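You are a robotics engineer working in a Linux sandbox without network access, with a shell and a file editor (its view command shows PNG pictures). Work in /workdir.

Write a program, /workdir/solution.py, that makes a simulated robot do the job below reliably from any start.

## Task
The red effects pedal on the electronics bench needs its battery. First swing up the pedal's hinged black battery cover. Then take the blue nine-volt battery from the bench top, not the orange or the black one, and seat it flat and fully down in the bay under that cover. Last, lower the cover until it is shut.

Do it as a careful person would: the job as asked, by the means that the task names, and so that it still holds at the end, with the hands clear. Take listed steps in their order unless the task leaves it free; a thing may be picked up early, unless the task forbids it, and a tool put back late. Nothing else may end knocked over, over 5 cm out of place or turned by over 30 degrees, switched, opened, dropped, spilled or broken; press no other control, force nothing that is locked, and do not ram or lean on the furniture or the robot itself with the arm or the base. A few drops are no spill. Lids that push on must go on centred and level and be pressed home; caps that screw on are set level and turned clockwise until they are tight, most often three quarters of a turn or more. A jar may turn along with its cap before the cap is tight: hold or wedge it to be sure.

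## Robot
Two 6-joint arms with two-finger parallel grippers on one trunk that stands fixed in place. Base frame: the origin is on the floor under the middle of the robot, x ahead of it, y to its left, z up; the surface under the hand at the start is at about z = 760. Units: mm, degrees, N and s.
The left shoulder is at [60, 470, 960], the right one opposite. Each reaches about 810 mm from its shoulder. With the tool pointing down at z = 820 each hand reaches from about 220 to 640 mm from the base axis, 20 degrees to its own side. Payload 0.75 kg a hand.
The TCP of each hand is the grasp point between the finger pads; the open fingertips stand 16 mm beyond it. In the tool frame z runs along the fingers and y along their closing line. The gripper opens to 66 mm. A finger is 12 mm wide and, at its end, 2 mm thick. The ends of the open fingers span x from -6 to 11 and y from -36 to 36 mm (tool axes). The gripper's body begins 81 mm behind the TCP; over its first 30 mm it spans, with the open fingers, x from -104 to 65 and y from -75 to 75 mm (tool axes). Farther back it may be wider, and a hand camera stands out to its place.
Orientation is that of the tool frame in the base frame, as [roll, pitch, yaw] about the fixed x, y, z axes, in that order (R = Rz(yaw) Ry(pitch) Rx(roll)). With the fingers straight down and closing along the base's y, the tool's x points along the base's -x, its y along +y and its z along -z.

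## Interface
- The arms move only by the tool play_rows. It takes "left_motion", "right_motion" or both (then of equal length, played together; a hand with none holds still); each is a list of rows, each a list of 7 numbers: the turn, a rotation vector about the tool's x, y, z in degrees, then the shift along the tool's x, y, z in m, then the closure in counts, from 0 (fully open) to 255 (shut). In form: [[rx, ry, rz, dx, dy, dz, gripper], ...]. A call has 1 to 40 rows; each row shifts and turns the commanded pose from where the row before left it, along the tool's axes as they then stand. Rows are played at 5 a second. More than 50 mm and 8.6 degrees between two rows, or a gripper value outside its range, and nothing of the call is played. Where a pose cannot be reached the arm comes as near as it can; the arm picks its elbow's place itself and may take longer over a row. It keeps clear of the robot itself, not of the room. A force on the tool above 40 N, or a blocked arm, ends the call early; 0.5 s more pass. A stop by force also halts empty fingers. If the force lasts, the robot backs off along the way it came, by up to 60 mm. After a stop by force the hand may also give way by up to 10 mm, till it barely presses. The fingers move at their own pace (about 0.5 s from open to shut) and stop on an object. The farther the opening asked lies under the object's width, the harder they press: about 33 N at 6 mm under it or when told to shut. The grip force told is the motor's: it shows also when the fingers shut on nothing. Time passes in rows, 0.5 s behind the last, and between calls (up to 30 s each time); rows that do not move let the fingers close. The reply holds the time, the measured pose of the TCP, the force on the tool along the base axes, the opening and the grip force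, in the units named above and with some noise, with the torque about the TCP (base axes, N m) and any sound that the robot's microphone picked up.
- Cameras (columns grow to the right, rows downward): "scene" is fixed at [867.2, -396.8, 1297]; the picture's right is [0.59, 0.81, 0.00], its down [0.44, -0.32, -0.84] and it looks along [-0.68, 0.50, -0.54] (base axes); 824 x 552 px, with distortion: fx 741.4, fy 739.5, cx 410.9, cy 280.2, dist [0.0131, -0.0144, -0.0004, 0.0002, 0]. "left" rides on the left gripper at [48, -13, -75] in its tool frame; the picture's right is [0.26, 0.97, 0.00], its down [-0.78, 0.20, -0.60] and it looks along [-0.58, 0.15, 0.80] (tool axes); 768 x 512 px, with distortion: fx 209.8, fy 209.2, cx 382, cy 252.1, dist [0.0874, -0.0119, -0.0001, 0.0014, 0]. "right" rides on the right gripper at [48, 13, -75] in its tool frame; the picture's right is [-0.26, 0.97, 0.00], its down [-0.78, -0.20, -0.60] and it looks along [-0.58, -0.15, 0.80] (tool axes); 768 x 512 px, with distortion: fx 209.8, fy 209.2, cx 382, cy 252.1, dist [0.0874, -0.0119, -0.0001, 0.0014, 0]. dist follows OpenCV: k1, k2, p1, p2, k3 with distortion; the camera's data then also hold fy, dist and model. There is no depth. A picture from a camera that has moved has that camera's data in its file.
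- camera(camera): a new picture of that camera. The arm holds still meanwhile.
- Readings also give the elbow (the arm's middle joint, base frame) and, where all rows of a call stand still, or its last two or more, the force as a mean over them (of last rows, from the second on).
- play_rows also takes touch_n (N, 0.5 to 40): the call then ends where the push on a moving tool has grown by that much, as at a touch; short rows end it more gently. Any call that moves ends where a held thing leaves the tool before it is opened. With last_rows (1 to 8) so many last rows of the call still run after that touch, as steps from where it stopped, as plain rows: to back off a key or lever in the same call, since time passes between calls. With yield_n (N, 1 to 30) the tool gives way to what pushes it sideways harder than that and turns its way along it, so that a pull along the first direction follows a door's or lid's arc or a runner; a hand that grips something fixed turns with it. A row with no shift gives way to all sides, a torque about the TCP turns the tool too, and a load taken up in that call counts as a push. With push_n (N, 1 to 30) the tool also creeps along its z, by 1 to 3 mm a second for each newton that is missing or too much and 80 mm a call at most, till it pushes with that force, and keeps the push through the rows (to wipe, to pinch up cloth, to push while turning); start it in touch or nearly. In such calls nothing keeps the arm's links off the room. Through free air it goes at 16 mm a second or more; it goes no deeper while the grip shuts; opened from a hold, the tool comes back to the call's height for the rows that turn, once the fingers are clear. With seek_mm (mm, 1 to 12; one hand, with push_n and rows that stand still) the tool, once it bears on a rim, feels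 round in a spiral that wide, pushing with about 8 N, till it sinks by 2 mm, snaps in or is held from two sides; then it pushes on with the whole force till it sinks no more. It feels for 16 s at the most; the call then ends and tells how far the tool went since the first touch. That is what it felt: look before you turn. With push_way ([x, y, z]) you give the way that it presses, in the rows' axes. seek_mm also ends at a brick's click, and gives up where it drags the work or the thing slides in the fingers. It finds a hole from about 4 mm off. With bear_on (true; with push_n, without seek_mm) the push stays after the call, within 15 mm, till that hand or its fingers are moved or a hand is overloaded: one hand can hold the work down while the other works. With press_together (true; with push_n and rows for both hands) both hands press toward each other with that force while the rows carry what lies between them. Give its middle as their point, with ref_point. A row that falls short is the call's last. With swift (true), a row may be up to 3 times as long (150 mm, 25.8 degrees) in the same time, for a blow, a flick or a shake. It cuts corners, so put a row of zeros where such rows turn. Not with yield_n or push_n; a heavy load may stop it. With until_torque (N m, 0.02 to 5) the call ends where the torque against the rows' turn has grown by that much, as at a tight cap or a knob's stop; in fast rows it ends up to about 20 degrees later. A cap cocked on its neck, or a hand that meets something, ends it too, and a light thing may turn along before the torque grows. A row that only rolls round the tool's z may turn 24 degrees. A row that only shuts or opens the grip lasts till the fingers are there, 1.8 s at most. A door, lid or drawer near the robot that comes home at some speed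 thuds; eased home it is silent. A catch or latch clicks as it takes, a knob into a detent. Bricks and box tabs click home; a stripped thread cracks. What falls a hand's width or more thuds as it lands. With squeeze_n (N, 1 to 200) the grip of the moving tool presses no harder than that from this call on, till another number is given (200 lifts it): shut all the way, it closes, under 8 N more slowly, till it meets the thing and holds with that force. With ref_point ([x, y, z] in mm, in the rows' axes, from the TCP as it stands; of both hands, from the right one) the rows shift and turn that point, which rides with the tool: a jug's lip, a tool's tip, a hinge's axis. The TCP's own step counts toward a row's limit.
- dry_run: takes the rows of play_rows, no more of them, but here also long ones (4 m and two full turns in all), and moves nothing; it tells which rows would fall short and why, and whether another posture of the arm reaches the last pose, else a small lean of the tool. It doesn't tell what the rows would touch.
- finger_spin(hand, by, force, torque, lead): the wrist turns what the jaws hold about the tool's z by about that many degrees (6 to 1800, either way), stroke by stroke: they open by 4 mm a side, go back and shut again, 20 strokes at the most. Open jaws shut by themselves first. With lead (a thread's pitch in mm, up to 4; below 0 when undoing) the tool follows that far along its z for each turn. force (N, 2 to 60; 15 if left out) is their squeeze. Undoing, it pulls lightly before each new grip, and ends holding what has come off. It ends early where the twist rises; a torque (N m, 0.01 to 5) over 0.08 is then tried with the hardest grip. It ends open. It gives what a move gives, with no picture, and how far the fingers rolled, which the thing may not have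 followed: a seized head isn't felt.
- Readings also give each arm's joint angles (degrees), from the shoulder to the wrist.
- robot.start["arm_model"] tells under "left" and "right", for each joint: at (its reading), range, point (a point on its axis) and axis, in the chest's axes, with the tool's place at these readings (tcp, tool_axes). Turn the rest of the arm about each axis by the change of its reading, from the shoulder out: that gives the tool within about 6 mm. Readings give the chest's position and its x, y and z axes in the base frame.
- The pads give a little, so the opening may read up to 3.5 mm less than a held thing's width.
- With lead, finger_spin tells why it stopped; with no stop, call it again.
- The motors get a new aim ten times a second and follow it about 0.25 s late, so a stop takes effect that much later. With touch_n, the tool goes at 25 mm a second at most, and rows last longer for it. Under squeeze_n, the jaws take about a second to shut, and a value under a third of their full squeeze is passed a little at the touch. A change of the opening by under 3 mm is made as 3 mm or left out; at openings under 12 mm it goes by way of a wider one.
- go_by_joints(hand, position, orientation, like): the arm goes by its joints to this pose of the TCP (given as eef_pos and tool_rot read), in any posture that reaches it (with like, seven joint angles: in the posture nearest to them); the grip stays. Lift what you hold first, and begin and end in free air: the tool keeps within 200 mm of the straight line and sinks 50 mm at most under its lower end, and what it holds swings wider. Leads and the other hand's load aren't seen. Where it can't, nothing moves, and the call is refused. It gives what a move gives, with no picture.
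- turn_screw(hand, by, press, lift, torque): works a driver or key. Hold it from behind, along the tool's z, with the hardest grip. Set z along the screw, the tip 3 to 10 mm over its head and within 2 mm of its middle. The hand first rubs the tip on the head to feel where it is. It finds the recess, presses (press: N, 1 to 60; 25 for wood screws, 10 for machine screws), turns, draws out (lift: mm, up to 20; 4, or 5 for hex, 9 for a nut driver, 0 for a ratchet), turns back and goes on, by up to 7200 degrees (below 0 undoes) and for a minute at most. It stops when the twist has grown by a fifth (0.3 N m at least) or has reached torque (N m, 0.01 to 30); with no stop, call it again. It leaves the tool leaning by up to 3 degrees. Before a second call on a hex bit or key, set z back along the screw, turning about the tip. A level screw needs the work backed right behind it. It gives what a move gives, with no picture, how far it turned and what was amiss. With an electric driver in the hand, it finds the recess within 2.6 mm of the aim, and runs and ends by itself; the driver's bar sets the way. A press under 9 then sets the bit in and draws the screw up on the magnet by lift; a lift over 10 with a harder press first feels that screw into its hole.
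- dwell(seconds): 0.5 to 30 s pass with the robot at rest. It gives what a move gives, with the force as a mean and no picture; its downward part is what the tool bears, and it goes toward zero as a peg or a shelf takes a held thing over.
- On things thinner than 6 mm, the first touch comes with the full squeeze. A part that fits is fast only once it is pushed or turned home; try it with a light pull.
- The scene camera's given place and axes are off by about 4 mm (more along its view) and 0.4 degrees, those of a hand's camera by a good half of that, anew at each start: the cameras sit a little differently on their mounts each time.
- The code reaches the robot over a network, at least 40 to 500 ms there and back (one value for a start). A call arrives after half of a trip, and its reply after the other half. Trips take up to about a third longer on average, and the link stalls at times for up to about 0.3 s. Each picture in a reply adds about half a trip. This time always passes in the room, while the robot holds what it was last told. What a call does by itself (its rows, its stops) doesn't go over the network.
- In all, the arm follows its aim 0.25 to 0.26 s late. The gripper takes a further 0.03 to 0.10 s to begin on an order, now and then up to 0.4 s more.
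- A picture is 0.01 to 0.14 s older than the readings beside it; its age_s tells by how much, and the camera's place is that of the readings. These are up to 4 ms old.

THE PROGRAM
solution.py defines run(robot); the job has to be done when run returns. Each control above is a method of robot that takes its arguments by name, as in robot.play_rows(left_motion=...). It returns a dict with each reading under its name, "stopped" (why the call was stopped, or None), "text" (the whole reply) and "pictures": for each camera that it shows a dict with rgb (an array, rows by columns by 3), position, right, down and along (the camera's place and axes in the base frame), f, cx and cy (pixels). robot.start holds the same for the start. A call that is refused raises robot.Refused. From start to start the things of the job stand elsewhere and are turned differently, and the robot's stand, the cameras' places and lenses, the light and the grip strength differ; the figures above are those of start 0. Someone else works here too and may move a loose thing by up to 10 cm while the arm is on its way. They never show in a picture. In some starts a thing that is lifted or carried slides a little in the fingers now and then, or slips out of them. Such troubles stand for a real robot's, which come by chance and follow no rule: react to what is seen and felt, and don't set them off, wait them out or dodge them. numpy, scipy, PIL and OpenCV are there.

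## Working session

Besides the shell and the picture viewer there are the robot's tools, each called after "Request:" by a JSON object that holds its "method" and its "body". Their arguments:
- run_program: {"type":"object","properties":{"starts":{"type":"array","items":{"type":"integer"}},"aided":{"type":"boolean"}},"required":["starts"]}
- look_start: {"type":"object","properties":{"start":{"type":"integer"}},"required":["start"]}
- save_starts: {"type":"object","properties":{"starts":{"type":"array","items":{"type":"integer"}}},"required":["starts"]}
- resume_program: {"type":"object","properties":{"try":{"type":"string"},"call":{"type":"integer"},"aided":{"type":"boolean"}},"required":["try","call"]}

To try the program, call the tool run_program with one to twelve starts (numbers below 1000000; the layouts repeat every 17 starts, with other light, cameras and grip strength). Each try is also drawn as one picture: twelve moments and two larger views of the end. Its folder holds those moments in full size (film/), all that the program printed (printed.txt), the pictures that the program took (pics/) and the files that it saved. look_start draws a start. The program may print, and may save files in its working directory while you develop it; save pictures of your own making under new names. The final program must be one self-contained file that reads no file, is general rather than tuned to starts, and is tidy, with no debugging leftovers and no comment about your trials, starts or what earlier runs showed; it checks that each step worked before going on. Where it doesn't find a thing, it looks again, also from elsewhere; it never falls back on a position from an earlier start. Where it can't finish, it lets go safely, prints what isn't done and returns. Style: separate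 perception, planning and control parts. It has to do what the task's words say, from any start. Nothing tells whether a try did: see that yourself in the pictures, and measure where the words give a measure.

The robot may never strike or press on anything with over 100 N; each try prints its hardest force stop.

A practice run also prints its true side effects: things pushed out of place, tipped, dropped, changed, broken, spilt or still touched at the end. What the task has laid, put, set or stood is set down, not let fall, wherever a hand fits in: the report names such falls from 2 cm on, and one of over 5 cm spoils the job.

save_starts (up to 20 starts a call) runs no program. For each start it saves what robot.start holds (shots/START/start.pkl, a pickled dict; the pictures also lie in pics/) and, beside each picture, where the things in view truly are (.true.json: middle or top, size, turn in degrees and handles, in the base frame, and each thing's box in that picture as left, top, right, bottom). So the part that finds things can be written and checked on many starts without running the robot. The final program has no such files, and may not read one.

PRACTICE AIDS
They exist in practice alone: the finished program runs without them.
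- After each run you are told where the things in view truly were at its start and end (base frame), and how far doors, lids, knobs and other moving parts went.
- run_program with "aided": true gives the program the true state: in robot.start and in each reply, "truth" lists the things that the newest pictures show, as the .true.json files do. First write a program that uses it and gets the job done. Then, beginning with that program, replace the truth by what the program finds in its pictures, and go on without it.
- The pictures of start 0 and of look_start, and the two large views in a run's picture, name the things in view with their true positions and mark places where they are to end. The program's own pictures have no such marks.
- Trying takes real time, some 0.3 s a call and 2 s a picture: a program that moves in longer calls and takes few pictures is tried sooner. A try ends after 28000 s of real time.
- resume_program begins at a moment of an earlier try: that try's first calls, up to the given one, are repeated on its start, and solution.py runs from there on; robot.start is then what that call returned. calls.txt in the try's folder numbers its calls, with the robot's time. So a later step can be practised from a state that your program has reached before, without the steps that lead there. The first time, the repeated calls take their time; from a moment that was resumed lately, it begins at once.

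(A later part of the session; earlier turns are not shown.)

View /workdir/m1.png

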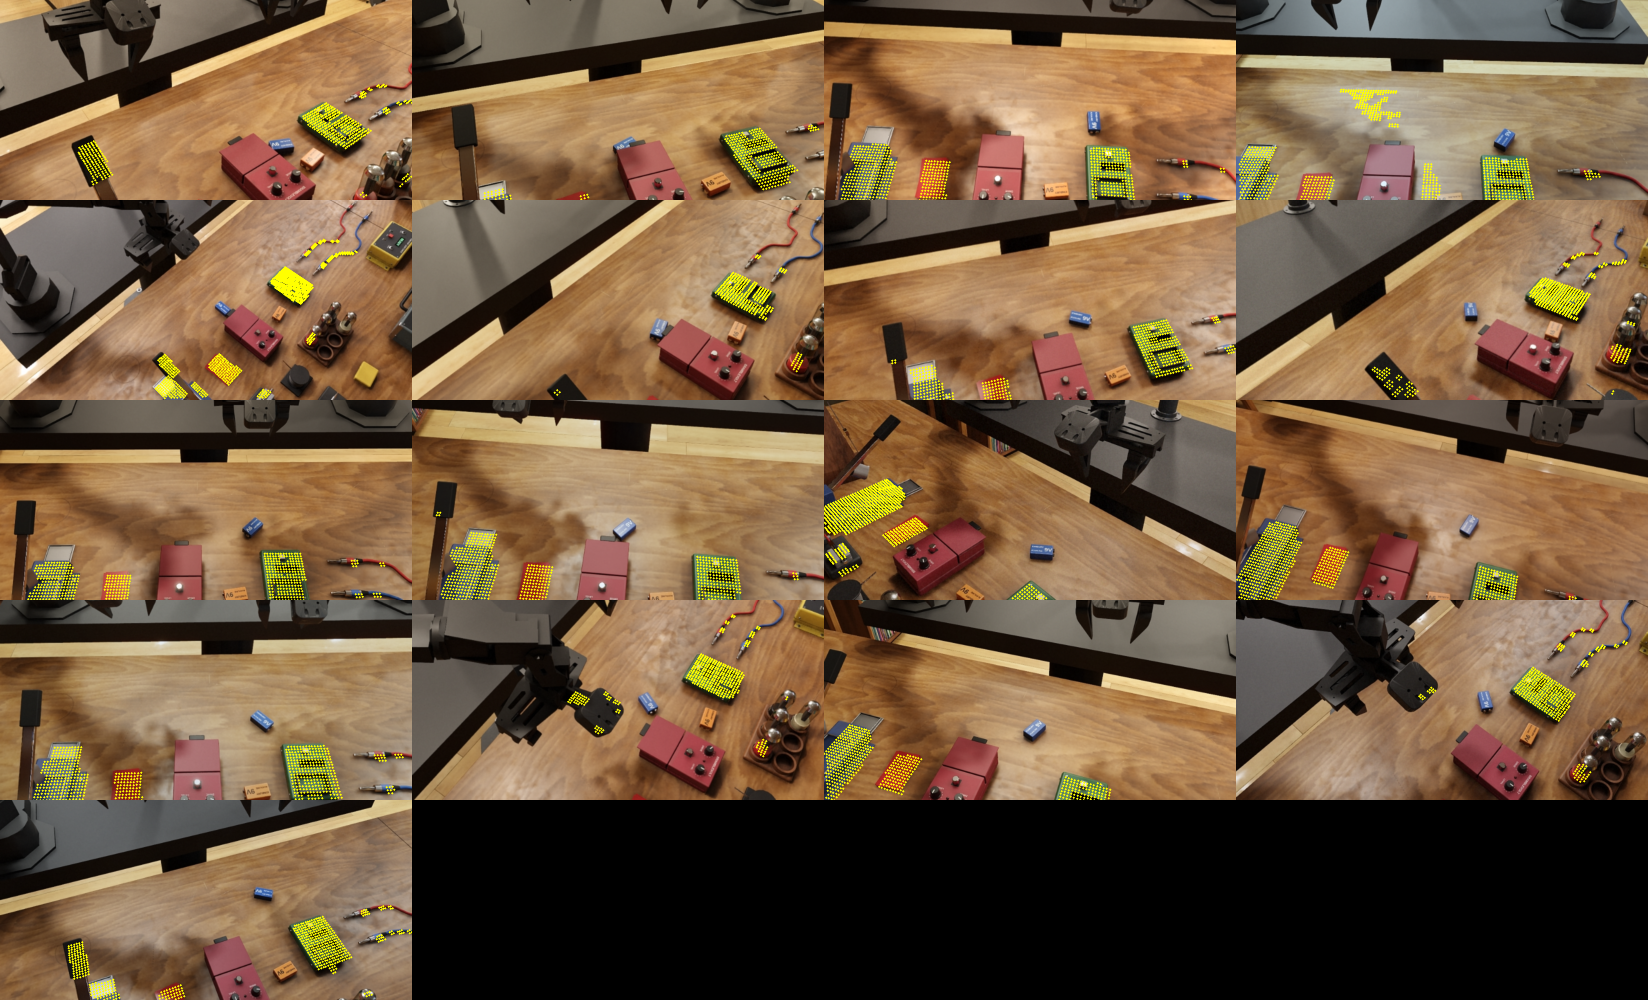

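```bash
cd /workdir/dev; wc -l *.py; cat p0_head.py p1_model.py p2_see.py
```

```text
   12 an1.py
   12 an10.py
    6 an2.py
   13 an3.py
    8 an4.py
   18 an5.py
   14 an6.py
   14 an7.py
   13 an8.py
   28 an9.py
   55 arm1.py
   50 base0.py
   11 cal1.py
   37 cal2.py
   47 cal3.py
   29 cam0.py
   21 dbg.py
   22 e1.py
   25 e2.py
   15 e3.py
   35 e4.py
   50 e5.py
   31 e6.py
   13 e7.py
   15 e8.py
   14 geo0.py
   22 kin0.py
   14 mont.py
   86 p0_head.py
   52 p1_model.py
  249 p2_see.py
  222 p3_scene.py
   87 p4_kin.py
  131 p6_arm.py
   25 sim1.py
   13 t.py
   13 t1.py
   16 x0.py
 1538 total
"""Put the blue nine-volt battery into the red effects pedal.

One hand holds the pedal down while the other frees the cover's catch and
swings the cover up. The battery is taken by its two ends, turned so that its
terminals face the contacts, and set into the bay. Then the cover is lowered
and pressed home. The arms' readings are some millimetres and degrees off, so
every contact is aimed with a picture from the hand that makes it.

Units are mm, degrees and N. The pedal's frame has its origin on the bench
under the pedal's middle, x from the cover towards the knobs, and z up.
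"""

import itertools
from dataclasses import dataclass, replace

import cv2
import numpy as np
from scipy.spatial import cKDTree
from scipy.spatial.transform import Rotation


# ---------------------------------------------------------------------------
# Geometry
# ---------------------------------------------------------------------------

UP = np.array([0.0, 0.0, 1.0])


def unit(v):
    v = np.asarray(v, float)
    return v / np.linalg.norm(v, axis=-1, keepdims=True)


def turn(vector):
    """Rotation matrix of a rotation vector in degrees."""
    return cv2.Rodrigues(np.radians(np.asarray(vector, float)))[0]


def turn_of(matrix):
    """Rotation vector in degrees of a rotation matrix."""
    return Rotation.from_matrix(matrix).as_rotvec(degrees=True)


def wrap(angle):
    return (angle + 180.0) % 360.0 - 180.0


class Pose:
    """A rigid placement: position p and rotation matrix R."""

    def __init__(self, p=(0, 0, 0), R=np.eye(3)):
        self.p = np.array(p, float)
        self.R = np.array(R, float)

    @staticmethod
    def flat(x, y, z, yaw):
        return Pose((x, y, z), turn((0, 0, yaw)))

    def __matmul__(self, other):
        return Pose(self.p + self.R @ other.p, self.R @ other.R)

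    def __call__(self, points):
        return np.asarray(points, float) @ self.R.T + self.p

    def inverse(self):
        return Pose(-self.R.T @ self.p, self.R.T)

    def shifted(self, shift):
        return Pose(self.p + shift, self.R)

    def nudged(self, step):
        """Shifted by step[:3] and turned about its own origin by step[3:]."""
        return Pose(self.p + step[:3], turn(step[3:6]) @ self.R)

    def step_to(self, other):
        return np.r_[other.p - self.p, turn_of(other.R @ self.R.T)]

    @property
    def yaw(self):
        return np.degrees(np.arctan2(self.R[1, 0], self.R[0, 0]))

    @property
    def tilt(self):
        return np.degrees(np.arccos(np.clip(self.R[2, 2], -1, 1)))


@dataclass
class Block:
    """A box with rounded edges, in the frame of the thing it belongs to."""

    low: tuple
    high: tuple
    radius: float
    colour: str


BENCH_Z = 760.0
PEDAL_TOP = 44.0
HINGE = np.array([-12.0, 0.0, 43.0])
BAY_FLOOR = np.array([-43.0, 0.0, 18.0])
BAY_SIZE = np.array([32.0, 54.0, 10.0])
BATTERY_SIZE = np.array([45.0, 26.0, 17.0])

PEDAL_BLOCKS = [
    Block((-75.3, -42.5, 0), (75, 42.5, 18), 6.0, "red"),
    Block((-9, -42.5, 18), (75, 42.5, 44), 2.0, "red"),
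    Block((-73, 38.5, 18), (-12, 42.5, 38.5), 1.5, "red"),
    Block((-73, -42.5, 18), (-12, -38.5, 38.5), 1.5, "red"),
    Block((-63, -31, 18), (-59.2, 31, 27.7), 0.4, "black"),
    Block((-27.2, -31, 18), (-23.4, 31, 27.7), 0.4, "black"),
    Block((-63, 27.2, 18), (-23.4, 31, 27.7), 0.4, "black"),
    Block((-63, -31, 18), (-23.4, -27.2, 27.7), 0.4, "black"),
    Block((7, -7, 44), (21, 7, 56), 0.0, "control"),
    Block((37, -31, 44), (55, -13, 62), 0.0, "control"),
    Block((37, 13, 44), (55, 31, 62), 0.0, "control"),
]
COVER_BLOCKS = [
    Block((-68, -42.5, -2.5), (0, 42.5, 0.3), 0.6, "red"),
    Block((-78, -14.8, -3.3), (-67, 14.8, 0.7), 1.0, "black"),
]
BATTERY_BLOCKS = [Block(-BATTERY_SIZE / 2, BATTERY_SIZE / 2, 1.5, "blue")]


def cover_pose(angle):
    """The cover's frame, which lies on the hinge, in the pedal's frame."""
    return Pose(HINGE, turn((0, angle, 0)))


# The edges that bound a finger as the hand's camera sees it, in the tool's
# frame, with y counted from the finger's pad.
FINGER_EDGE = np.array([[17.5, 13.9, -20], [9.6, 0.05, 16.4], [0, -0.45, 15.3], [-18.7, 4.4, -40]])
CAMERA_PLACE = {"left": (48.0, -13.0, -75.0), "right": (48.0, 13.0, -75.0)}


def finger_edges(opening):
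    return [(FINGER_EDGE + (0, opening / 2, 0)) * (1, sign, 1) for sign in (-1, 1)]


# ---------------------------------------------------------------------------
# Perception
# ---------------------------------------------------------------------------

class Picture:
    """A picture with its lens; pose is the camera's place as it was told."""

    def __init__(self, data):
        axes = np.column_stack([data["right"], data["down"], data["along"]])
        self.pose = Pose(data["position"], Rotation.from_matrix(axes).as_matrix())
        self.focal = np.array([data["f"], data.get("fy", data["f"])], float)
        self.centre = np.array([data["cx"], data["cy"]], float)
        self.dist = np.array(data.get("dist", np.zeros(5)), float)
        self.rgb = cv2.GaussianBlur(np.asarray(data["rgb"], np.float32), (0, 0), 0.7)
        self.size = np.array(self.rgb.shape[1::-1])
        self.screens, self.mount, self.opening = [], None, 0.0

    def add_fingers(self, mount, opening):
        """Note where the fingers of the camera's own hand block its view."""
        self.mount, self.opening = mount, opening
        for corners in map(mount.inverse(), finger_edges(opening)):
            sides = unit(np.cross(corners[:-1], corners[1:]))
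            self.screens.append(sides * np.sign(sides @ corners.mean(0))[:, None])

    def screened(self, points):
        hidden = np.zeros(len(points), bool)
        for sides in self.screens:
            hidden |= (unit(points) @ sides.T > -0.015).all(1)
        if self.opening > 22:
            hidden &= np.abs(self.mount(points)[:, 1]) > self.opening / 2 + 2
        return hidden

    def project(self, points):
        """Pixels of points in the camera's frame; far outside if not in view."""
        depth = points[..., 2]
        x, y = np.moveaxis(points[..., :2] / np.maximum(depth, 1e-3)[..., None], -1, 0)
        r2 = x * x + y * y
        behind = (depth < 5) | (r2 > 4.5)
        r2 = np.minimum(r2, 4.5)
        k1, k2, p1, p2, k3 = self.dist
        gain = 1 + r2 * (k1 + r2 * (k2 + r2 * k3))
        bent = np.stack([x * gain + 2 * p1 * x * y + p2 * (r2 + 2 * x * x),
                         y * gain + p1 * (r2 + 2 * y * y) + 2 * p2 * x * y], -1)
        return np.where(behind[..., None], -1e3, bent * self.focal + self.centre)

    def rays(self, pixels):
        """Directions of pixels in the camera's frame."""
        lens = np.array([[self.focal[0], 0, self.centre[0]], [0, self.focal[1], self.centre[1]], [0, 0, 1]])
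        flat = cv2.undistortPointsIter(np.asarray(pixels, float).reshape(-1, 1, 2), lens, self.dist,
                                       None, None, (cv2.TERM_CRITERIA_COUNT, 30, 0)).reshape(-1, 2)
        return unit(np.c_[flat, np.ones(len(flat))])

    def inside(self, pixels, margin=3):
        return ((pixels > margin) & (pixels < self.size - 1 - margin)).all(-1)

    def sample(self, pixels):
        grid = pixels.reshape(-1, pixels.shape[-2], 2).astype(np.float32)
        colours = cv2.remap(self.rgb, grid[..., 0], grid[..., 1], cv2.INTER_LINEAR,
                            borderMode=cv2.BORDER_REPLICATE)
        return colours.reshape(pixels.shape[:-1] + (3,))


# For the colour in front and the colour behind an outline: the mix of red,
# green and blue that falls on crossing that outline outwards.
CONTRAST = {
    ("red", "bench"): (0.5, -1.0, 0.5),
    ("red", "black"): (0.8, -0.6, 0.0),
    ("black", "red"): (-0.8, 0.6, 0.0),
    ("black", "bench"): (-0.6, -0.1, 0.3),
    ("blue", "bench"): (-0.5, 0.0, 0.5),
    ("blue", "red"): (-0.5, 0.0, 0.5),
    ("blue", "black"): (-0.5, 0.0, 0.5),
    ("red", "blue"): (0.5, 0.0, -0.5),
    ("black", "blue"): (0.5, 0.0, -0.5),
}


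@dataclass
class Outline:
    """Points on the outlines of some bodies, each in its body's frame."""

    body: np.ndarray
    point: np.ndarray
    tangent: np.ndarray
    normal: np.ndarray
    contrast: np.ndarray

    def select(self, keep):
        return Outline(self.body[keep], self.point[keep], self.tangent[keep],
                       self.normal[keep], self.contrast[keep])

    def placed(self, poses, offset=0.0):
        """The points in the camera's frame, given the bodies' poses in it."""
        points = self.point + offset
        for index, pose in enumerate(poses):
            mine = self.body == index
            points[mine] = pose(points[mine])
        return points

    def in_picture(self, picture, poses):
        """Pixels of the points and the outward normals there."""
        pixels = picture.project(self.placed(poses))
        along = picture.project(self.placed(poses, 0.2 * self.tangent)) - pixels
        out = picture.project(self.placed(poses, 0.2 * self.normal)) - pixels
        normals = along[:, ::-1] * (1, -1) / (np.linalg.norm(along, axis=1, keepdims=True) + 1e-9)
        return pixels, normals * np.sign((normals * out).sum(1))[:, None]


def block_outline(block, eye, spacing):
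    """Points, tangents and normals along a block's outline as seen from eye."""
    low, high = np.add(block.low, block.radius), np.subtract(block.high, block.radius)
    found = []
    for axis in range(3):
        a, b = (axis + 1) % 3, (axis + 2) % 3
        for signs in itertools.product((-1, 1), repeat=2):
            corner = np.where(np.array(signs) > 0, high[[a, b]], low[[a, b]])
            towards = (eye[[a, b]] - corner) * signs
            if towards[0] * towards[1] >= 0:
                continue
            normal = np.zeros(3)
            normal[[a, b]] = unit(np.abs(towards[::-1])) * signs
            count = max(1, round((high[axis] - low[axis]) / spacing))
            points = np.zeros((count, 3))
            points[:, [a, b]] = corner
            points[:, axis] = low[axis] + (np.arange(count) + 0.5) / count * (high[axis] - low[axis])
            found += [(p + block.radius * normal, np.eye(3)[axis], normal) for p in points]
    return found


def first_hits(bodies, poses, rays):
    """For rays from the camera: the distance to the first block hit, and its colour."""
    nearest = np.full(len(rays), np.inf)
    colour = np.full(len(rays), "bench", object)
    for blocks, pose in zip(bodies, poses):
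        eye, ways = pose.inverse().p, rays @ pose.R + 1e-12
        for block in blocks:
            trim = 0.3 * block.radius
            ends = (np.array([np.add(block.low, trim), np.subtract(block.high, trim)])[:, None] - eye) / ways
            enter, leave = ends.min(0).max(1), ends.max(0).min(1)
            hit = (enter < leave) & (enter > 0) & (enter < nearest)
            nearest[hit], colour[hit] = enter[hit], block.colour
    return nearest, colour


def visible_outline(picture, bodies, poses, spacing=2.5):
    """The outlines of the bodies that should show as a change of colour."""
    rows = [(index, *sample, block.colour)
            for index, (blocks, pose) in enumerate(zip(bodies, poses)) for block in blocks
            for sample in block_outline(block, pose.inverse().p, spacing)]
    body, point, tangent, normal, colour = map(np.array, zip(*rows))
    outline = Outline(body, point, tangent, normal, np.zeros((len(body), 3)))
    points = outline.placed(poses)
    distance = np.linalg.norm(points, axis=1)
    pixel = (distance / picture.focal[0])[:, None]
    margin = np.maximum(1.2 * pixel, 1.0)
    _, before = first_hits(bodies, poses, unit(outline.placed(poses, -1.5 * margin * normal)))
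    reach, behind = first_hits(bodies, poses, unit(outline.placed(poses, margin * normal)))
    _, beyond = first_hits(bodies, poses, unit(outline.placed(poses, 2 * margin * normal)))
    clear, _ = first_hits(bodies, poses, unit(points))
    pixels = picture.project(points)
    keep = picture.inside(pixels) & (before == colour) & (behind == beyond) & (clear > distance - 2.5)
    keep &= (reach > distance - 6 * margin[:, 0]) & ~picture.screened(points)
    for index in np.flatnonzero(keep):
        outline.contrast[index] = CONTRAST.get((colour[index], behind[index]), 0)
    return outline.select(keep & outline.contrast.any(1))


def find_edges(picture, outline, poses, reach):
    """Search across the outline; returns edge pixels, normals and edge strengths."""
    pixels, normals = outline.in_picture(picture, poses)
    steps = np.arange(-reach - 1.5, reach + 1.6, 0.5)
    lines = pixels[:, None] + steps[:, None] * normals[:, None]
    aside = normals[:, None, ::-1] * (1, -1)
    colours = sum(picture.sample(lines + k * aside) for k in (-1, 0, 1)) / 3
    profile = (colours * outline.contrast[:, None]).sum(-1)
    fall, steps = profile[:, :-4] - profile[:, 4:], steps[2:-2]
    peaks = (fall[:, 1:-1] >= fall[:, :-2]) & (fall[:, 1:-1] > fall[:, 2:])
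    merit = np.sqrt(np.maximum(fall[:, 1:-1], 0)) * peaks * np.exp(-0.5 * (steps[1:-1] / reach) ** 2)
    best, rows = merit.argmax(1) + 1, np.arange(len(pixels))
    left, top, right = fall[rows, best - 1], fall[rows, best], fall[rows, best + 1]
    offset = steps[best] + 0.25 * np.clip((right - left) / np.maximum(2 * top - left - right, 1e-6), -1, 1)
    return pixels + offset[:, None] * normals, normals, np.where(merit.max(1) > 0, top, 0)


@dataclass
class Fit:
    """Fitted values, and for each outline point its body and whether it lies on an edge."""

    values: np.ndarray
    body: np.ndarray
    agrees: np.ndarray

    def count(self, *bodies):
        return int(self.agrees[np.isin(self.body, bodies)].sum())

    def share(self, *bodies):
        return self.count(*bodies) / max(np.isin(self.body, bodies).sum(), 1)


def fit_outline(picture, outline_at, poses_at, spread, start=None, reaches=(9, 6, 4, 3, 2, 2)):
    """Find the values for which the outline lies on the picture's edges.

    poses_at(values) gives the bodies' poses in the camera's frame and
    outline_at(poses) their outline. The values are expected within about
    spread of zero.
    """
    spread = np.asarray(spread, float)
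    values = np.zeros(len(spread)) if start is None else np.array(start, float)
    for reach in reaches:
        outline = outline_at(poses_at(values))
        if len(outline.body) < 8:
            return Fit(values, outline.body, np.zeros(len(outline.body), bool))
        edges, normals, strength = find_edges(picture, outline, poses_at(values), reach)
        trust = np.clip((strength - 2.5) / 8, 0, 1)

        def misfit(at):
            return ((picture.project(outline.placed(poses_at(at))) - edges) * normals).sum(1)

        error = misfit(values)
        slopes = np.column_stack([(misfit(values + 0.02 * way) - error) / 0.02 for way in np.eye(len(values))])
        slopes[np.abs(slopes).max(1) > 100] = 0
        change = np.zeros(len(values))
        for width in np.geomspace(reach, max(0.6, reach / 5), 6):
            weight = trust / (1 + ((error + slopes @ change) / width) ** 2) ** 2 / 2.0
            information = slopes.T @ (weight[:, None] * slopes) + np.diag(spread ** -2)
            change = -np.linalg.solve(information, slopes.T @ (weight * error) + values / spread ** 2)
        values = values + change
    return Fit(values, outline.body, (np.abs(misfit(values)) < 1.2) & (trust > 0.15))


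def finger_outline(opening):
    rows = []
    for corners in finger_edges(opening):
        for start, end, count in zip(corners[:-1], corners[1:], (20, 6, 24)):
            tangent, away = unit(end - start), (start + end) / 2 - corners.mean(0)
            normal = unit(away - tangent * (away @ tangent))
            rows += [(0, start + share * (end - start), tangent, normal, (-0.6, -0.3, 0.0))
                     for share in np.linspace(0, 1, count + 2)[1:-1]]
    return Outline(*map(np.array, zip(*rows)))


def find_mount(picture, told, opening):
    """The camera's true pose on the hand, from where it sees the fingers."""
    outline = finger_outline(opening)
    fit = fit_outline(picture, lambda poses: outline, lambda values: [told.nudged(values).inverse()],
                      (3, 3, 3, 0.3, 0.3, 0.3), reaches=(22, 14, 9, 6, 4, 3, 2))
    return told.nudged(fit.values), fit.share(0)
```

```bash
cd /workdir/dev; cat p3_scene.py p4_kin.py p6_arm.py
```

```text
PEDAL, COVER, BATTERY = range(3)


@dataclass
class Scene:
    """Where things are believed to be; a held battery is given in the tool's frame."""

    pedal: Pose
    cover: float = 0.0
    battery: Pose = None
    held: bool = False

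    def blocks(self):
        return [PEDAL_BLOCKS, COVER_BLOCKS] + [BATTERY_BLOCKS] * (self.battery is not None)

    def poses(self):
        return [self.pedal, self.pedal @ cover_pose(self.cover)] + [self.battery] * (self.battery is not None)

    def nudged(self, steps):
        """Moved by the pedal's x, y and turn, the cover's angle and the battery's six steps."""
        pedal = self.pedal.nudged(np.array([steps[0], steps[1], 0, 0, 0, steps[2]]))
        return Scene(pedal, self.cover + steps[3], self.battery and self.battery.nudged(steps[4:]), self.held)


# How far a battery may be from where it is believed, in its six steps.
LYING = (6, 6, 0.1, 0.1, 0.1, 6)
LOOSE = (4, 4, 4, 8, 8, 8)
GRIPPED = (3, 1.5, 3, 1.5, 6, 2)


@dataclass
class View:
    """A picture, and its camera's pose as it depends on six unknown errors."""

    picture: Picture
    camera_at: callable
    spread: np.ndarray

    def seen_from(self, scene, errors):
        """The poses of the scene's bodies in the camera's frame."""
        poses = [self.camera_at(errors).inverse() @ pose for pose in scene.poses()]
        if scene.held:
            poses[BATTERY] = self.picture.mount.inverse() @ scene.battery
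        return poses

    def outline(self, scene):
        poses = self.seen_from(scene, np.zeros(6))
        return visible_outline(self.picture, scene.blocks(), poses), poses

    def pixels(self, points):
        return self.picture.project(self.camera_at(np.zeros(6)).inverse()(points))


@dataclass
class Match:
    scene: Scene
    errors: np.ndarray
    fit: Fit

    def shows_pedal(self):
        return self.fit.share(PEDAL, COVER) > 0.62 and self.fit.count(PEDAL, COVER) > 50

    def shows_cover(self):
        return self.fit.share(COVER) > 0.6 and self.fit.count(COVER) > 20

    def shows_battery(self):
        return self.fit.share(BATTERY) > 0.62 and self.fit.count(BATTERY) > 15


def match(view, scene, pedal=(3, 3, 1.5), cover=2.0, battery=LYING, start=None):
    """Fit the scene to a view; pedal, cover and battery tell how sure each is beforehand."""
    fit = fit_outline(view.picture, lambda poses: visible_outline(view.picture, scene.blocks(), poses),
                      lambda values: view.seen_from(scene.nudged(values[6:]), values[:6]),
                      np.r_[view.spread, pedal, cover, battery], start)
    return Match(scene.nudged(fit.values[6:]), fit.values[:6], fit)


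def edge_scores(view, outline, poses, shifts, gap):
    """How well the outline lies on edges of its kind, for each shift in the base frame."""
    picture = view.picture
    _, normals = outline.in_picture(picture, poses)
    pixels = picture.project(outline.placed(poses) + (shifts @ view.camera_at(np.zeros(6)).R)[:, None])
    fall = ((picture.sample(pixels - gap * normals) - picture.sample(pixels + gap * normals))
            * outline.contrast).sum(-1)
    return (np.tanh(fall / 20) * picture.inside(pixels)).sum(1)


def colour_mask(rgb, colour):
    red, green, blue = np.moveaxis(rgb, -1, 0) / (rgb.sum(-1) + 30)
    if colour == "red":
        return (red - green > 0.11) & (blue - green > -0.03)
    if colour == "blue":
        return blue - red > 0.02
    return (red - blue > 0.04) & (green - blue > 0.3 * (red - green)) & (red > green) & (rgb.max(-1) > 25)


def colour_spots(view, colour, height, least, most):
    """Places at a height over the bench where a patch of a colour shows, of least to most mm²."""
    picture, camera = view.picture, view.camera_at(np.zeros(6))
    mask = cv2.morphologyEx(colour_mask(picture.rgb, colour).astype(np.uint8), cv2.MORPH_CLOSE, np.ones((5, 5)))
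    _, _, sizes, centres = cv2.connectedComponentsWithStats(mask)
    spots = []
    for area, centre in zip(sizes[1:, cv2.CC_STAT_AREA], centres[1:]):
        if area < 40:
            continue
        ray, beside, below = picture.rays(centre + [(0, 0), (1, 0), (0, 1)]) @ camera.R.T
        distance = (BENCH_Z + height - camera.p[2]) / min(ray[2], -1e-3)
        size = area * np.linalg.norm(np.cross(beside - ray, below - ray)) * distance ** 2
        place = camera.p + distance * ray
        if least < size < most and 250 < place[0] < 750 and abs(place[1]) < 450:
            spots.append((size, place))
    return [place for _, place in sorted(spots, key=lambda spot: -spot[0])]


def best_places(view, scene_at, bodies, spot, yaws, reach, step):
    """The three scenes that suit the view best, of those with a thing near a spot."""
    steps = np.arange(-reach, reach + 0.1, step)
    shifts = np.array([(x, y, 0) for x in steps for y in steps])
    distance = np.linalg.norm(spot - view.camera_at(np.zeros(6)).p)
    gap = max(2.0, step * view.picture.focal[0] / distance)
    found = []
    for yaw in yaws:
        outline, poses = view.outline(scene_at(spot, yaw))
        outline = outline.select(np.isin(outline.body, bodies))
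        if len(outline.body):
            scores = edge_scores(view, outline, poses, shifts, gap)
            found.append((scores.max(), scene_at(spot + shifts[scores.argmax()], yaw)))
    return [scene for _, scene in sorted(found, key=lambda item: -item[0])[:3]]


def find_pedal(view, cover=0.0):
    """Search the whole view for the pedal."""
    def scene_at(place, yaw):
        return Scene(Pose.flat(place[0], place[1], BENCH_Z, yaw), cover)

    matches = [match(view, scene, pedal=(10, 10, 5))
               for spot in colour_spots(view, "red", 35, 2500, 40000)[:2]
               for scene in best_places(view, scene_at, (PEDAL, COVER), spot, range(-90, 91, 6), 60, 5)]
    return max((found for found in matches if found.shows_pedal()),
               key=lambda found: found.fit.count(PEDAL, COVER), default=None)


def find_cover(view, scene):
    """Fit the scene, whatever the cover's angle is."""
    def score(angle):
        outline, poses = view.outline(replace(scene, cover=angle))
        outline = outline.select(outline.body == COVER)
        return edge_scores(view, outline, poses, np.zeros((1, 3)), 4.0)[0] if len(outline.body) else 0

    angles = sorted(range(0, 101, 4), key=score)[-3:] + [scene.cover]
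    return max((match(view, replace(scene, cover=angle), cover=5.0) for angle in angles),
               key=lambda found: found.fit.count(PEDAL, COVER) * found.fit.share(PEDAL, COVER))


def top_colours(view, found):
    """The colours on the battery's top, in rows along its length; NaN where it is hidden."""
    poses = view.seen_from(found.scene, found.errors)
    along, across = np.meshgrid(np.linspace(-19, 19, 20), np.linspace(-9, 9, 13))
    points = poses[BATTERY](np.c_[along.ravel(), across.ravel(), np.full(along.size, BATTERY_SIZE[2] / 2)])
    pixels = view.picture.project(points)
    colours = view.picture.sample(pixels)
    in_sight = first_hits(found.scene.blocks(), poses, unit(points))[1] == "blue"
    colours[~in_sight | view.picture.screened(points) | ~view.picture.inside(pixels)] = np.nan
    return colours.reshape(along.shape + (3,))


def is_blue(view, found):
    colours = top_colours(view, found).reshape(-1, 3)
    colours = colours[~np.isnan(colours[:, 0])]
    return len(colours) > 40 and np.median((colours[:, 2] - colours[:, 0]) / (colours.sum(1) + 30)) > 0.005


def terminals_ahead(view, found):
    """Above zero if the terminals are at the battery's +x end, below if at the other.

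    The label's large letters cross its middle at the terminals' end; at the
    other end the middle is plain, between two lines of small letters.
    """
    light = top_colours(view, found)[..., 0]
    middle = light[5:8].mean(0) - (light[1:4].mean(0) + light[9:12].mean(0)) / 2
    ends = [middle[-7:], middle[:9]]
    if any(np.isnan(end).all() for end in ends):
        return 0.0
    return (np.nanmean(ends[0]) - np.nanmean(ends[1])) / np.nanmean(light)


def find_battery(view, scene):
    """Search the whole view for the blue battery, on the bench or in the pedal."""
    def scene_at(place, yaw):
        return replace(scene, battery=Pose.flat(*place, yaw), held=False)

    matches = []
    for height in (0, BAY_FLOOR[2] + BAY_SIZE[2] / 2):
        for spot in colour_spots(view, "blue", height + 14, 120, 2500)[:4]:
            in_pedal = (np.abs(scene.pedal.inverse()(spot)[:2]) < (80, 42)).all()
            if height and not in_pedal:
                continue
            spot[2] -= 14 - BATTERY_SIZE[2] / 2
            matches += [match(view, guess, battery=LOOSE if height else LYING)
                        for guess in best_places(view, scene_at, (BATTERY,), spot, range(0, 180, 10), 20, 2.5)]
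    return max((found for found in matches if found.shows_battery() and is_blue(view, found)),
               key=lambda found: found.fit.count(BATTERY) * found.fit.share(BATTERY), default=None)


def find_clutter(view, scene):
    """Points on the bench that are covered by other things than the pedal and the battery."""
    x, y = np.meshgrid(np.arange(290, 720, 6.0), np.arange(-400, 400, 6.0))
    points = np.stack([x, y, np.full(x.shape, BENCH_Z)], -1).reshape(-1, 3)
    pixels = view.pixels(points)
    rays = unit(view.camera_at(np.zeros(6)).inverse()(points))
    known = first_hits(scene.blocks(), view.seen_from(scene, np.zeros(6)), rays)[1] != "bench"
    known = cv2.dilate(known.reshape(x.shape).astype(np.uint8), np.ones((5, 5))).ravel() > 0
    covered = ~colour_mask(view.picture.sample(pixels), "bench") & view.picture.inside(pixels) & ~known
    covered = cv2.morphologyEx(covered.reshape(x.shape).astype(np.uint8), cv2.MORPH_OPEN, np.ones((2, 2)))
    return points[covered.ravel() > 0]


def scene_view(data):
    picture = Picture(data)
    return View(picture, picture.pose.nudged, np.array([1.0, 1.0, 3.0, 0.05, 0.05, 0.05]))


# ---------------------------------------------------------------------------
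# Planning
# ---------------------------------------------------------------------------

JOINTS = [0, 1, 3, 4, 5, 6]


class Linkage:
    """The kinematics of one arm."""

    def __init__(self, start, side):
        model = start["arm_model"][side]
        chest = Pose(start["chest position"])
        self.zero = np.array(model["at"], float)[JOINTS]
        self.low, self.high = np.array(model["range"], float)[JOINTS].T
        self.points = chest(np.array(model["point"])[JOINTS])
        self.axes = unit(np.array(model["axis"])[JOINTS])
        self.tool = chest @ Pose(model["tcp"], Rotation.from_matrix(np.array(model["tool_axes"]).T).as_matrix())

    def frames(self, joints):
        """The tool's pose, and a point and the direction of each joint's axis."""
        frame, points, axes = Pose(), [], []
        for point, axis, change in zip(self.points, self.axes, joints - self.zero):
            points.append(frame(point))
            axes.append(frame.R @ axis)
            spin = turn(axis * change)
            frame = frame @ Pose(point - spin @ point, spin)
        return frame @ self.tool, np.array(points), np.array(axes)

    def pose(self, joints):
        return self.frames(joints)[0]

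    def jacobian(self, joints):
        """The tool's pose, and its shift and turn for a degree of each joint."""
        tool, points, axes = self.frames(joints)
        return tool, np.vstack([np.radians(np.cross(axes, tool.p - points)).T, axes.T])

    def solve(self, target, seed):
        """The joint angles near seed that reach the target, or None."""
        joints = np.array(seed, float)
        weight = np.array([1, 1, 1, 3, 3, 3])
        for _ in range(30):
            tool, slopes = self.jacobian(joints)
            error, slopes = tool.step_to(target) * weight, slopes * weight[:, None]
            if np.abs(error).max() < 0.01:
                return joints
            change = np.linalg.solve(slopes.T @ slopes + 1e-3 * np.eye(6), slopes.T @ error)
            joints += change * min(1, 25 / np.abs(change).max())
        return None

    def posture(self, target):
        """The joint angles for a target with the elbow up and the wrist bent down."""
        wrist = target(self.tool.inverse()(self.points[4]))
        if np.linalg.norm(wrist - self.points[1]) > 600:
            return None
        ahead, home = wrist - self.points[0], self.points[4] - self.points[0]
        swing = np.degrees(np.arctan2(ahead[1], ahead[0]) - np.arctan2(home[1], home[0]))
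        seed = np.array([self.zero[0] + swing * self.axes[0, 2], 45, 70, 0, 60, 0])
        seed[5] = turn_of(self.pose(seed).R.T @ target.R)[2] * np.sign(self.axes[5] @ self.tool.R[:, 2])
        joints = self.solve(target, seed)
        if joints is not None and wrap(joints[4]) < 0:
            joints[3:] = joints[3] + 180, -joints[4], joints[5] + 180
        return None if joints is None else wrap(joints)

    def line(self, joints, target, step):
        """Joint angles along the straight way to the target, or None."""
        start = self.pose(joints)
        change = start.step_to(target)
        count = int(np.ceil(max(np.linalg.norm(change[:3]) / step, np.linalg.norm(change[3:]) / (0.3 * step), 1)))
        path = [joints]
        for index in range(1, count + 1):
            path.append(self.solve(start.nudged(change * index / count), path[-1]))
            if path[-1] is None:
                return None
        return path[1:]


def leaning(tilt, heading, roll=0.0):
    """A tool that points down, leans by tilt towards heading and has its camera underneath."""
    return turn((0, 0, heading)) @ turn((0, 180 - tilt, 0)) @ turn((0, 0, roll))


def placed(rotation, point, on_tool=(0, 0, 0)):
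    """The tool's pose that brings a point of the tool to a place."""
    return Pose(np.asarray(point, float) - rotation @ np.asarray(on_tool, float), rotation)


# ---------------------------------------------------------------------------
# Control
# ---------------------------------------------------------------------------

class Trouble(Exception):
    """A step cannot be done."""


class Arm:
    """One arm, moved so that its joints' friction is made up for.

    A joint only follows once its command leads it by a certain angle, which
    differs by direction. These leads are learnt from every free move.
    """

    BAND = np.array([0.15, 1.15, 0.4, 0.3, 0.22, 0.3])
    JITTER = np.array([0.07, 0.2, 0.25, 0.25, 0.22, 0.25])
    CARE = np.array([1.0, 1.0, 0.8, 0.5, 0.5, 0.5])
    RISK = 0.35
    SHY = 0.0
    STIFFNESS = np.array([2.4, 2.4, 2.4, 1.0, 1.0, 1.0])

    def __init__(self, robot, side, readings):
        self.robot, self.side, self.readings = robot, side, readings
        self.linkage = Linkage(robot.start, side)
        self.command = self.read_pose()
        self.closure = 0
        self.sag = np.array([0.0, -0.6, 0.1, -0.1, -0.1, 0.0])
        self.offsets = np.zeros(6)
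        self.goal = self.joints()

    def read(self, name):
        return self.readings[f"{self.side}_{name}"]

    def read_pose(self):
        return Pose(self.read("eef_pos"), Rotation.from_euler("xyz", self.read("tool_rot"), degrees=True).as_matrix())

    def joints(self):
        """The joint angles as read, made finer with the tool's reading."""
        coarse = np.array(self.read("joint angles"), float)[JOINTS]
        tool, slopes = self.linkage.jacobian(coarse)
        weight = np.array([1, 1, 1, 0.7, 0.7, 0.7])
        slopes = slopes * weight[:, None]
        return coarse + np.linalg.solve(slopes.T @ slopes + 0.2 * np.eye(6),
                                        slopes.T @ (tool.step_to(self.read_pose()) * weight))

    def pose(self):
        """Where the tool truly is, as far as the pictures have shown."""
        return self.linkage.pose(self.joints() + self.offsets)

    def lead(self):
        joints = self.joints()
        commanded = self.linkage.solve(self.command, joints)
        return np.zeros(6) if commanded is None else commanded - joints

    def play(self, commands, **options):
        """Play commanded joint angles as rows; False if the robot stopped early."""
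        rows, pose = [], self.command
        for joints in commands:
            target = self.linkage.pose(np.clip(joints, self.linkage.low + 0.4, self.linkage.high - 0.4))
            change = pose.step_to(target)
            count = int(max(np.linalg.norm(change[:3]) / 48, np.linalg.norm(change[3:]) / 8.3)) + 1
            for _ in range(count):
                shift, spin = pose.R.T @ change[:3] / count, pose.R.T @ change[3:] / count
                rows.append([*spin.tolist(), *(shift / 1000).tolist(), int(self.closure)])
                pose = pose.nudged(change / count)
        return self.send(rows, pose, **options)

    def send(self, rows, end, **options):
        for first in range(0, len(rows), 40):
            self.readings.update(self.robot.play_rows(**{f"{self.side}_motion": rows[first:first + 40]}, **options))
            if self.readings["stopped"]:
                self.command = self.read_pose()
                return False
        self.command = end
        return True

    def follow(self, path, free=True):
        """Follow joint angles, each joint commanded ahead in the way it turns."""
        last, way, commands = self.joints(), np.zeros(6), []
        ahead = np.array(path) - last
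        for index, joints in enumerate(path):
            coming = path[min(index + 1, len(path) - 1)] - last
            way = np.where(np.abs(coming) > 0.02, np.sign(coming), way) * (np.ptp(np.vstack([ahead, [0] * 6]), axis=0) > self.JITTER / 2)
            commands.append(joints + self.sag + way * self.BAND)
            last = joints
        self.goal, before = last, self.joints()
        done = self.play(commands + commands[-1:])
        if done and free:
            self.learn(way, before)
        return done

    def learn(self, way, before):
        """Correct the sag of the joints that were driven, by how they came to rest."""
        seen = self.lead() - way * self.BAND - self.sag
        moved = (self.joints() - before) * way > self.JITTER / 2
        self.sag = self.sag + np.where(moved, 0.4 * seen, 0.3 * way * self.JITTER)

    def miss(self):
        return self.linkage.pose(self.joints()).step_to(self.linkage.pose(self.goal))

    def settle(self, tolerance=1.0, tries=12):
        """Close in on the goal, driving as few and as steady joints as will do."""
        for _ in range(tries):
            miss, joints = self.miss(), self.joints()
            if np.linalg.norm(miss * self.CARE) < tolerance:
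                return True
            slopes = self.linkage.jacobian(joints)[1] * self.CARE[:, None]
            risk = (np.linalg.norm(slopes, axis=0) * self.JITTER) ** 2
            options = []
            for chosen in map(np.array, itertools.product((0, 1), repeat=6)):
                change = np.linalg.lstsq(slopes * chosen, miss * self.CARE, rcond=None)[0] * chosen
                options.append((((slopes @ change - miss * self.CARE) ** 2).sum() + self.RISK * risk @ chosen + 1e3 * (not chosen.any()), change))
            change = min(options, key=lambda option: option[0])[1]
            way = np.sign(change)
            if not self.play([joints + change + self.sag + way * (self.BAND - self.SHY * self.JITTER)]):
                return False
            self.learn(way, joints)
        return False

    def move(self, *targets, step=20.0, free=True):
        """Go along straight lines through true poses."""
        path = [self.joints() + self.offsets]
        for target in targets:
            leg = self.linkage.line(path[-1], target, step)
            if leg is None:
                raise Trouble(f"the {self.side} arm cannot reach far enough")
            path += leg
        return self.follow([joints - self.offsets for joints in path[1:]], free)
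```

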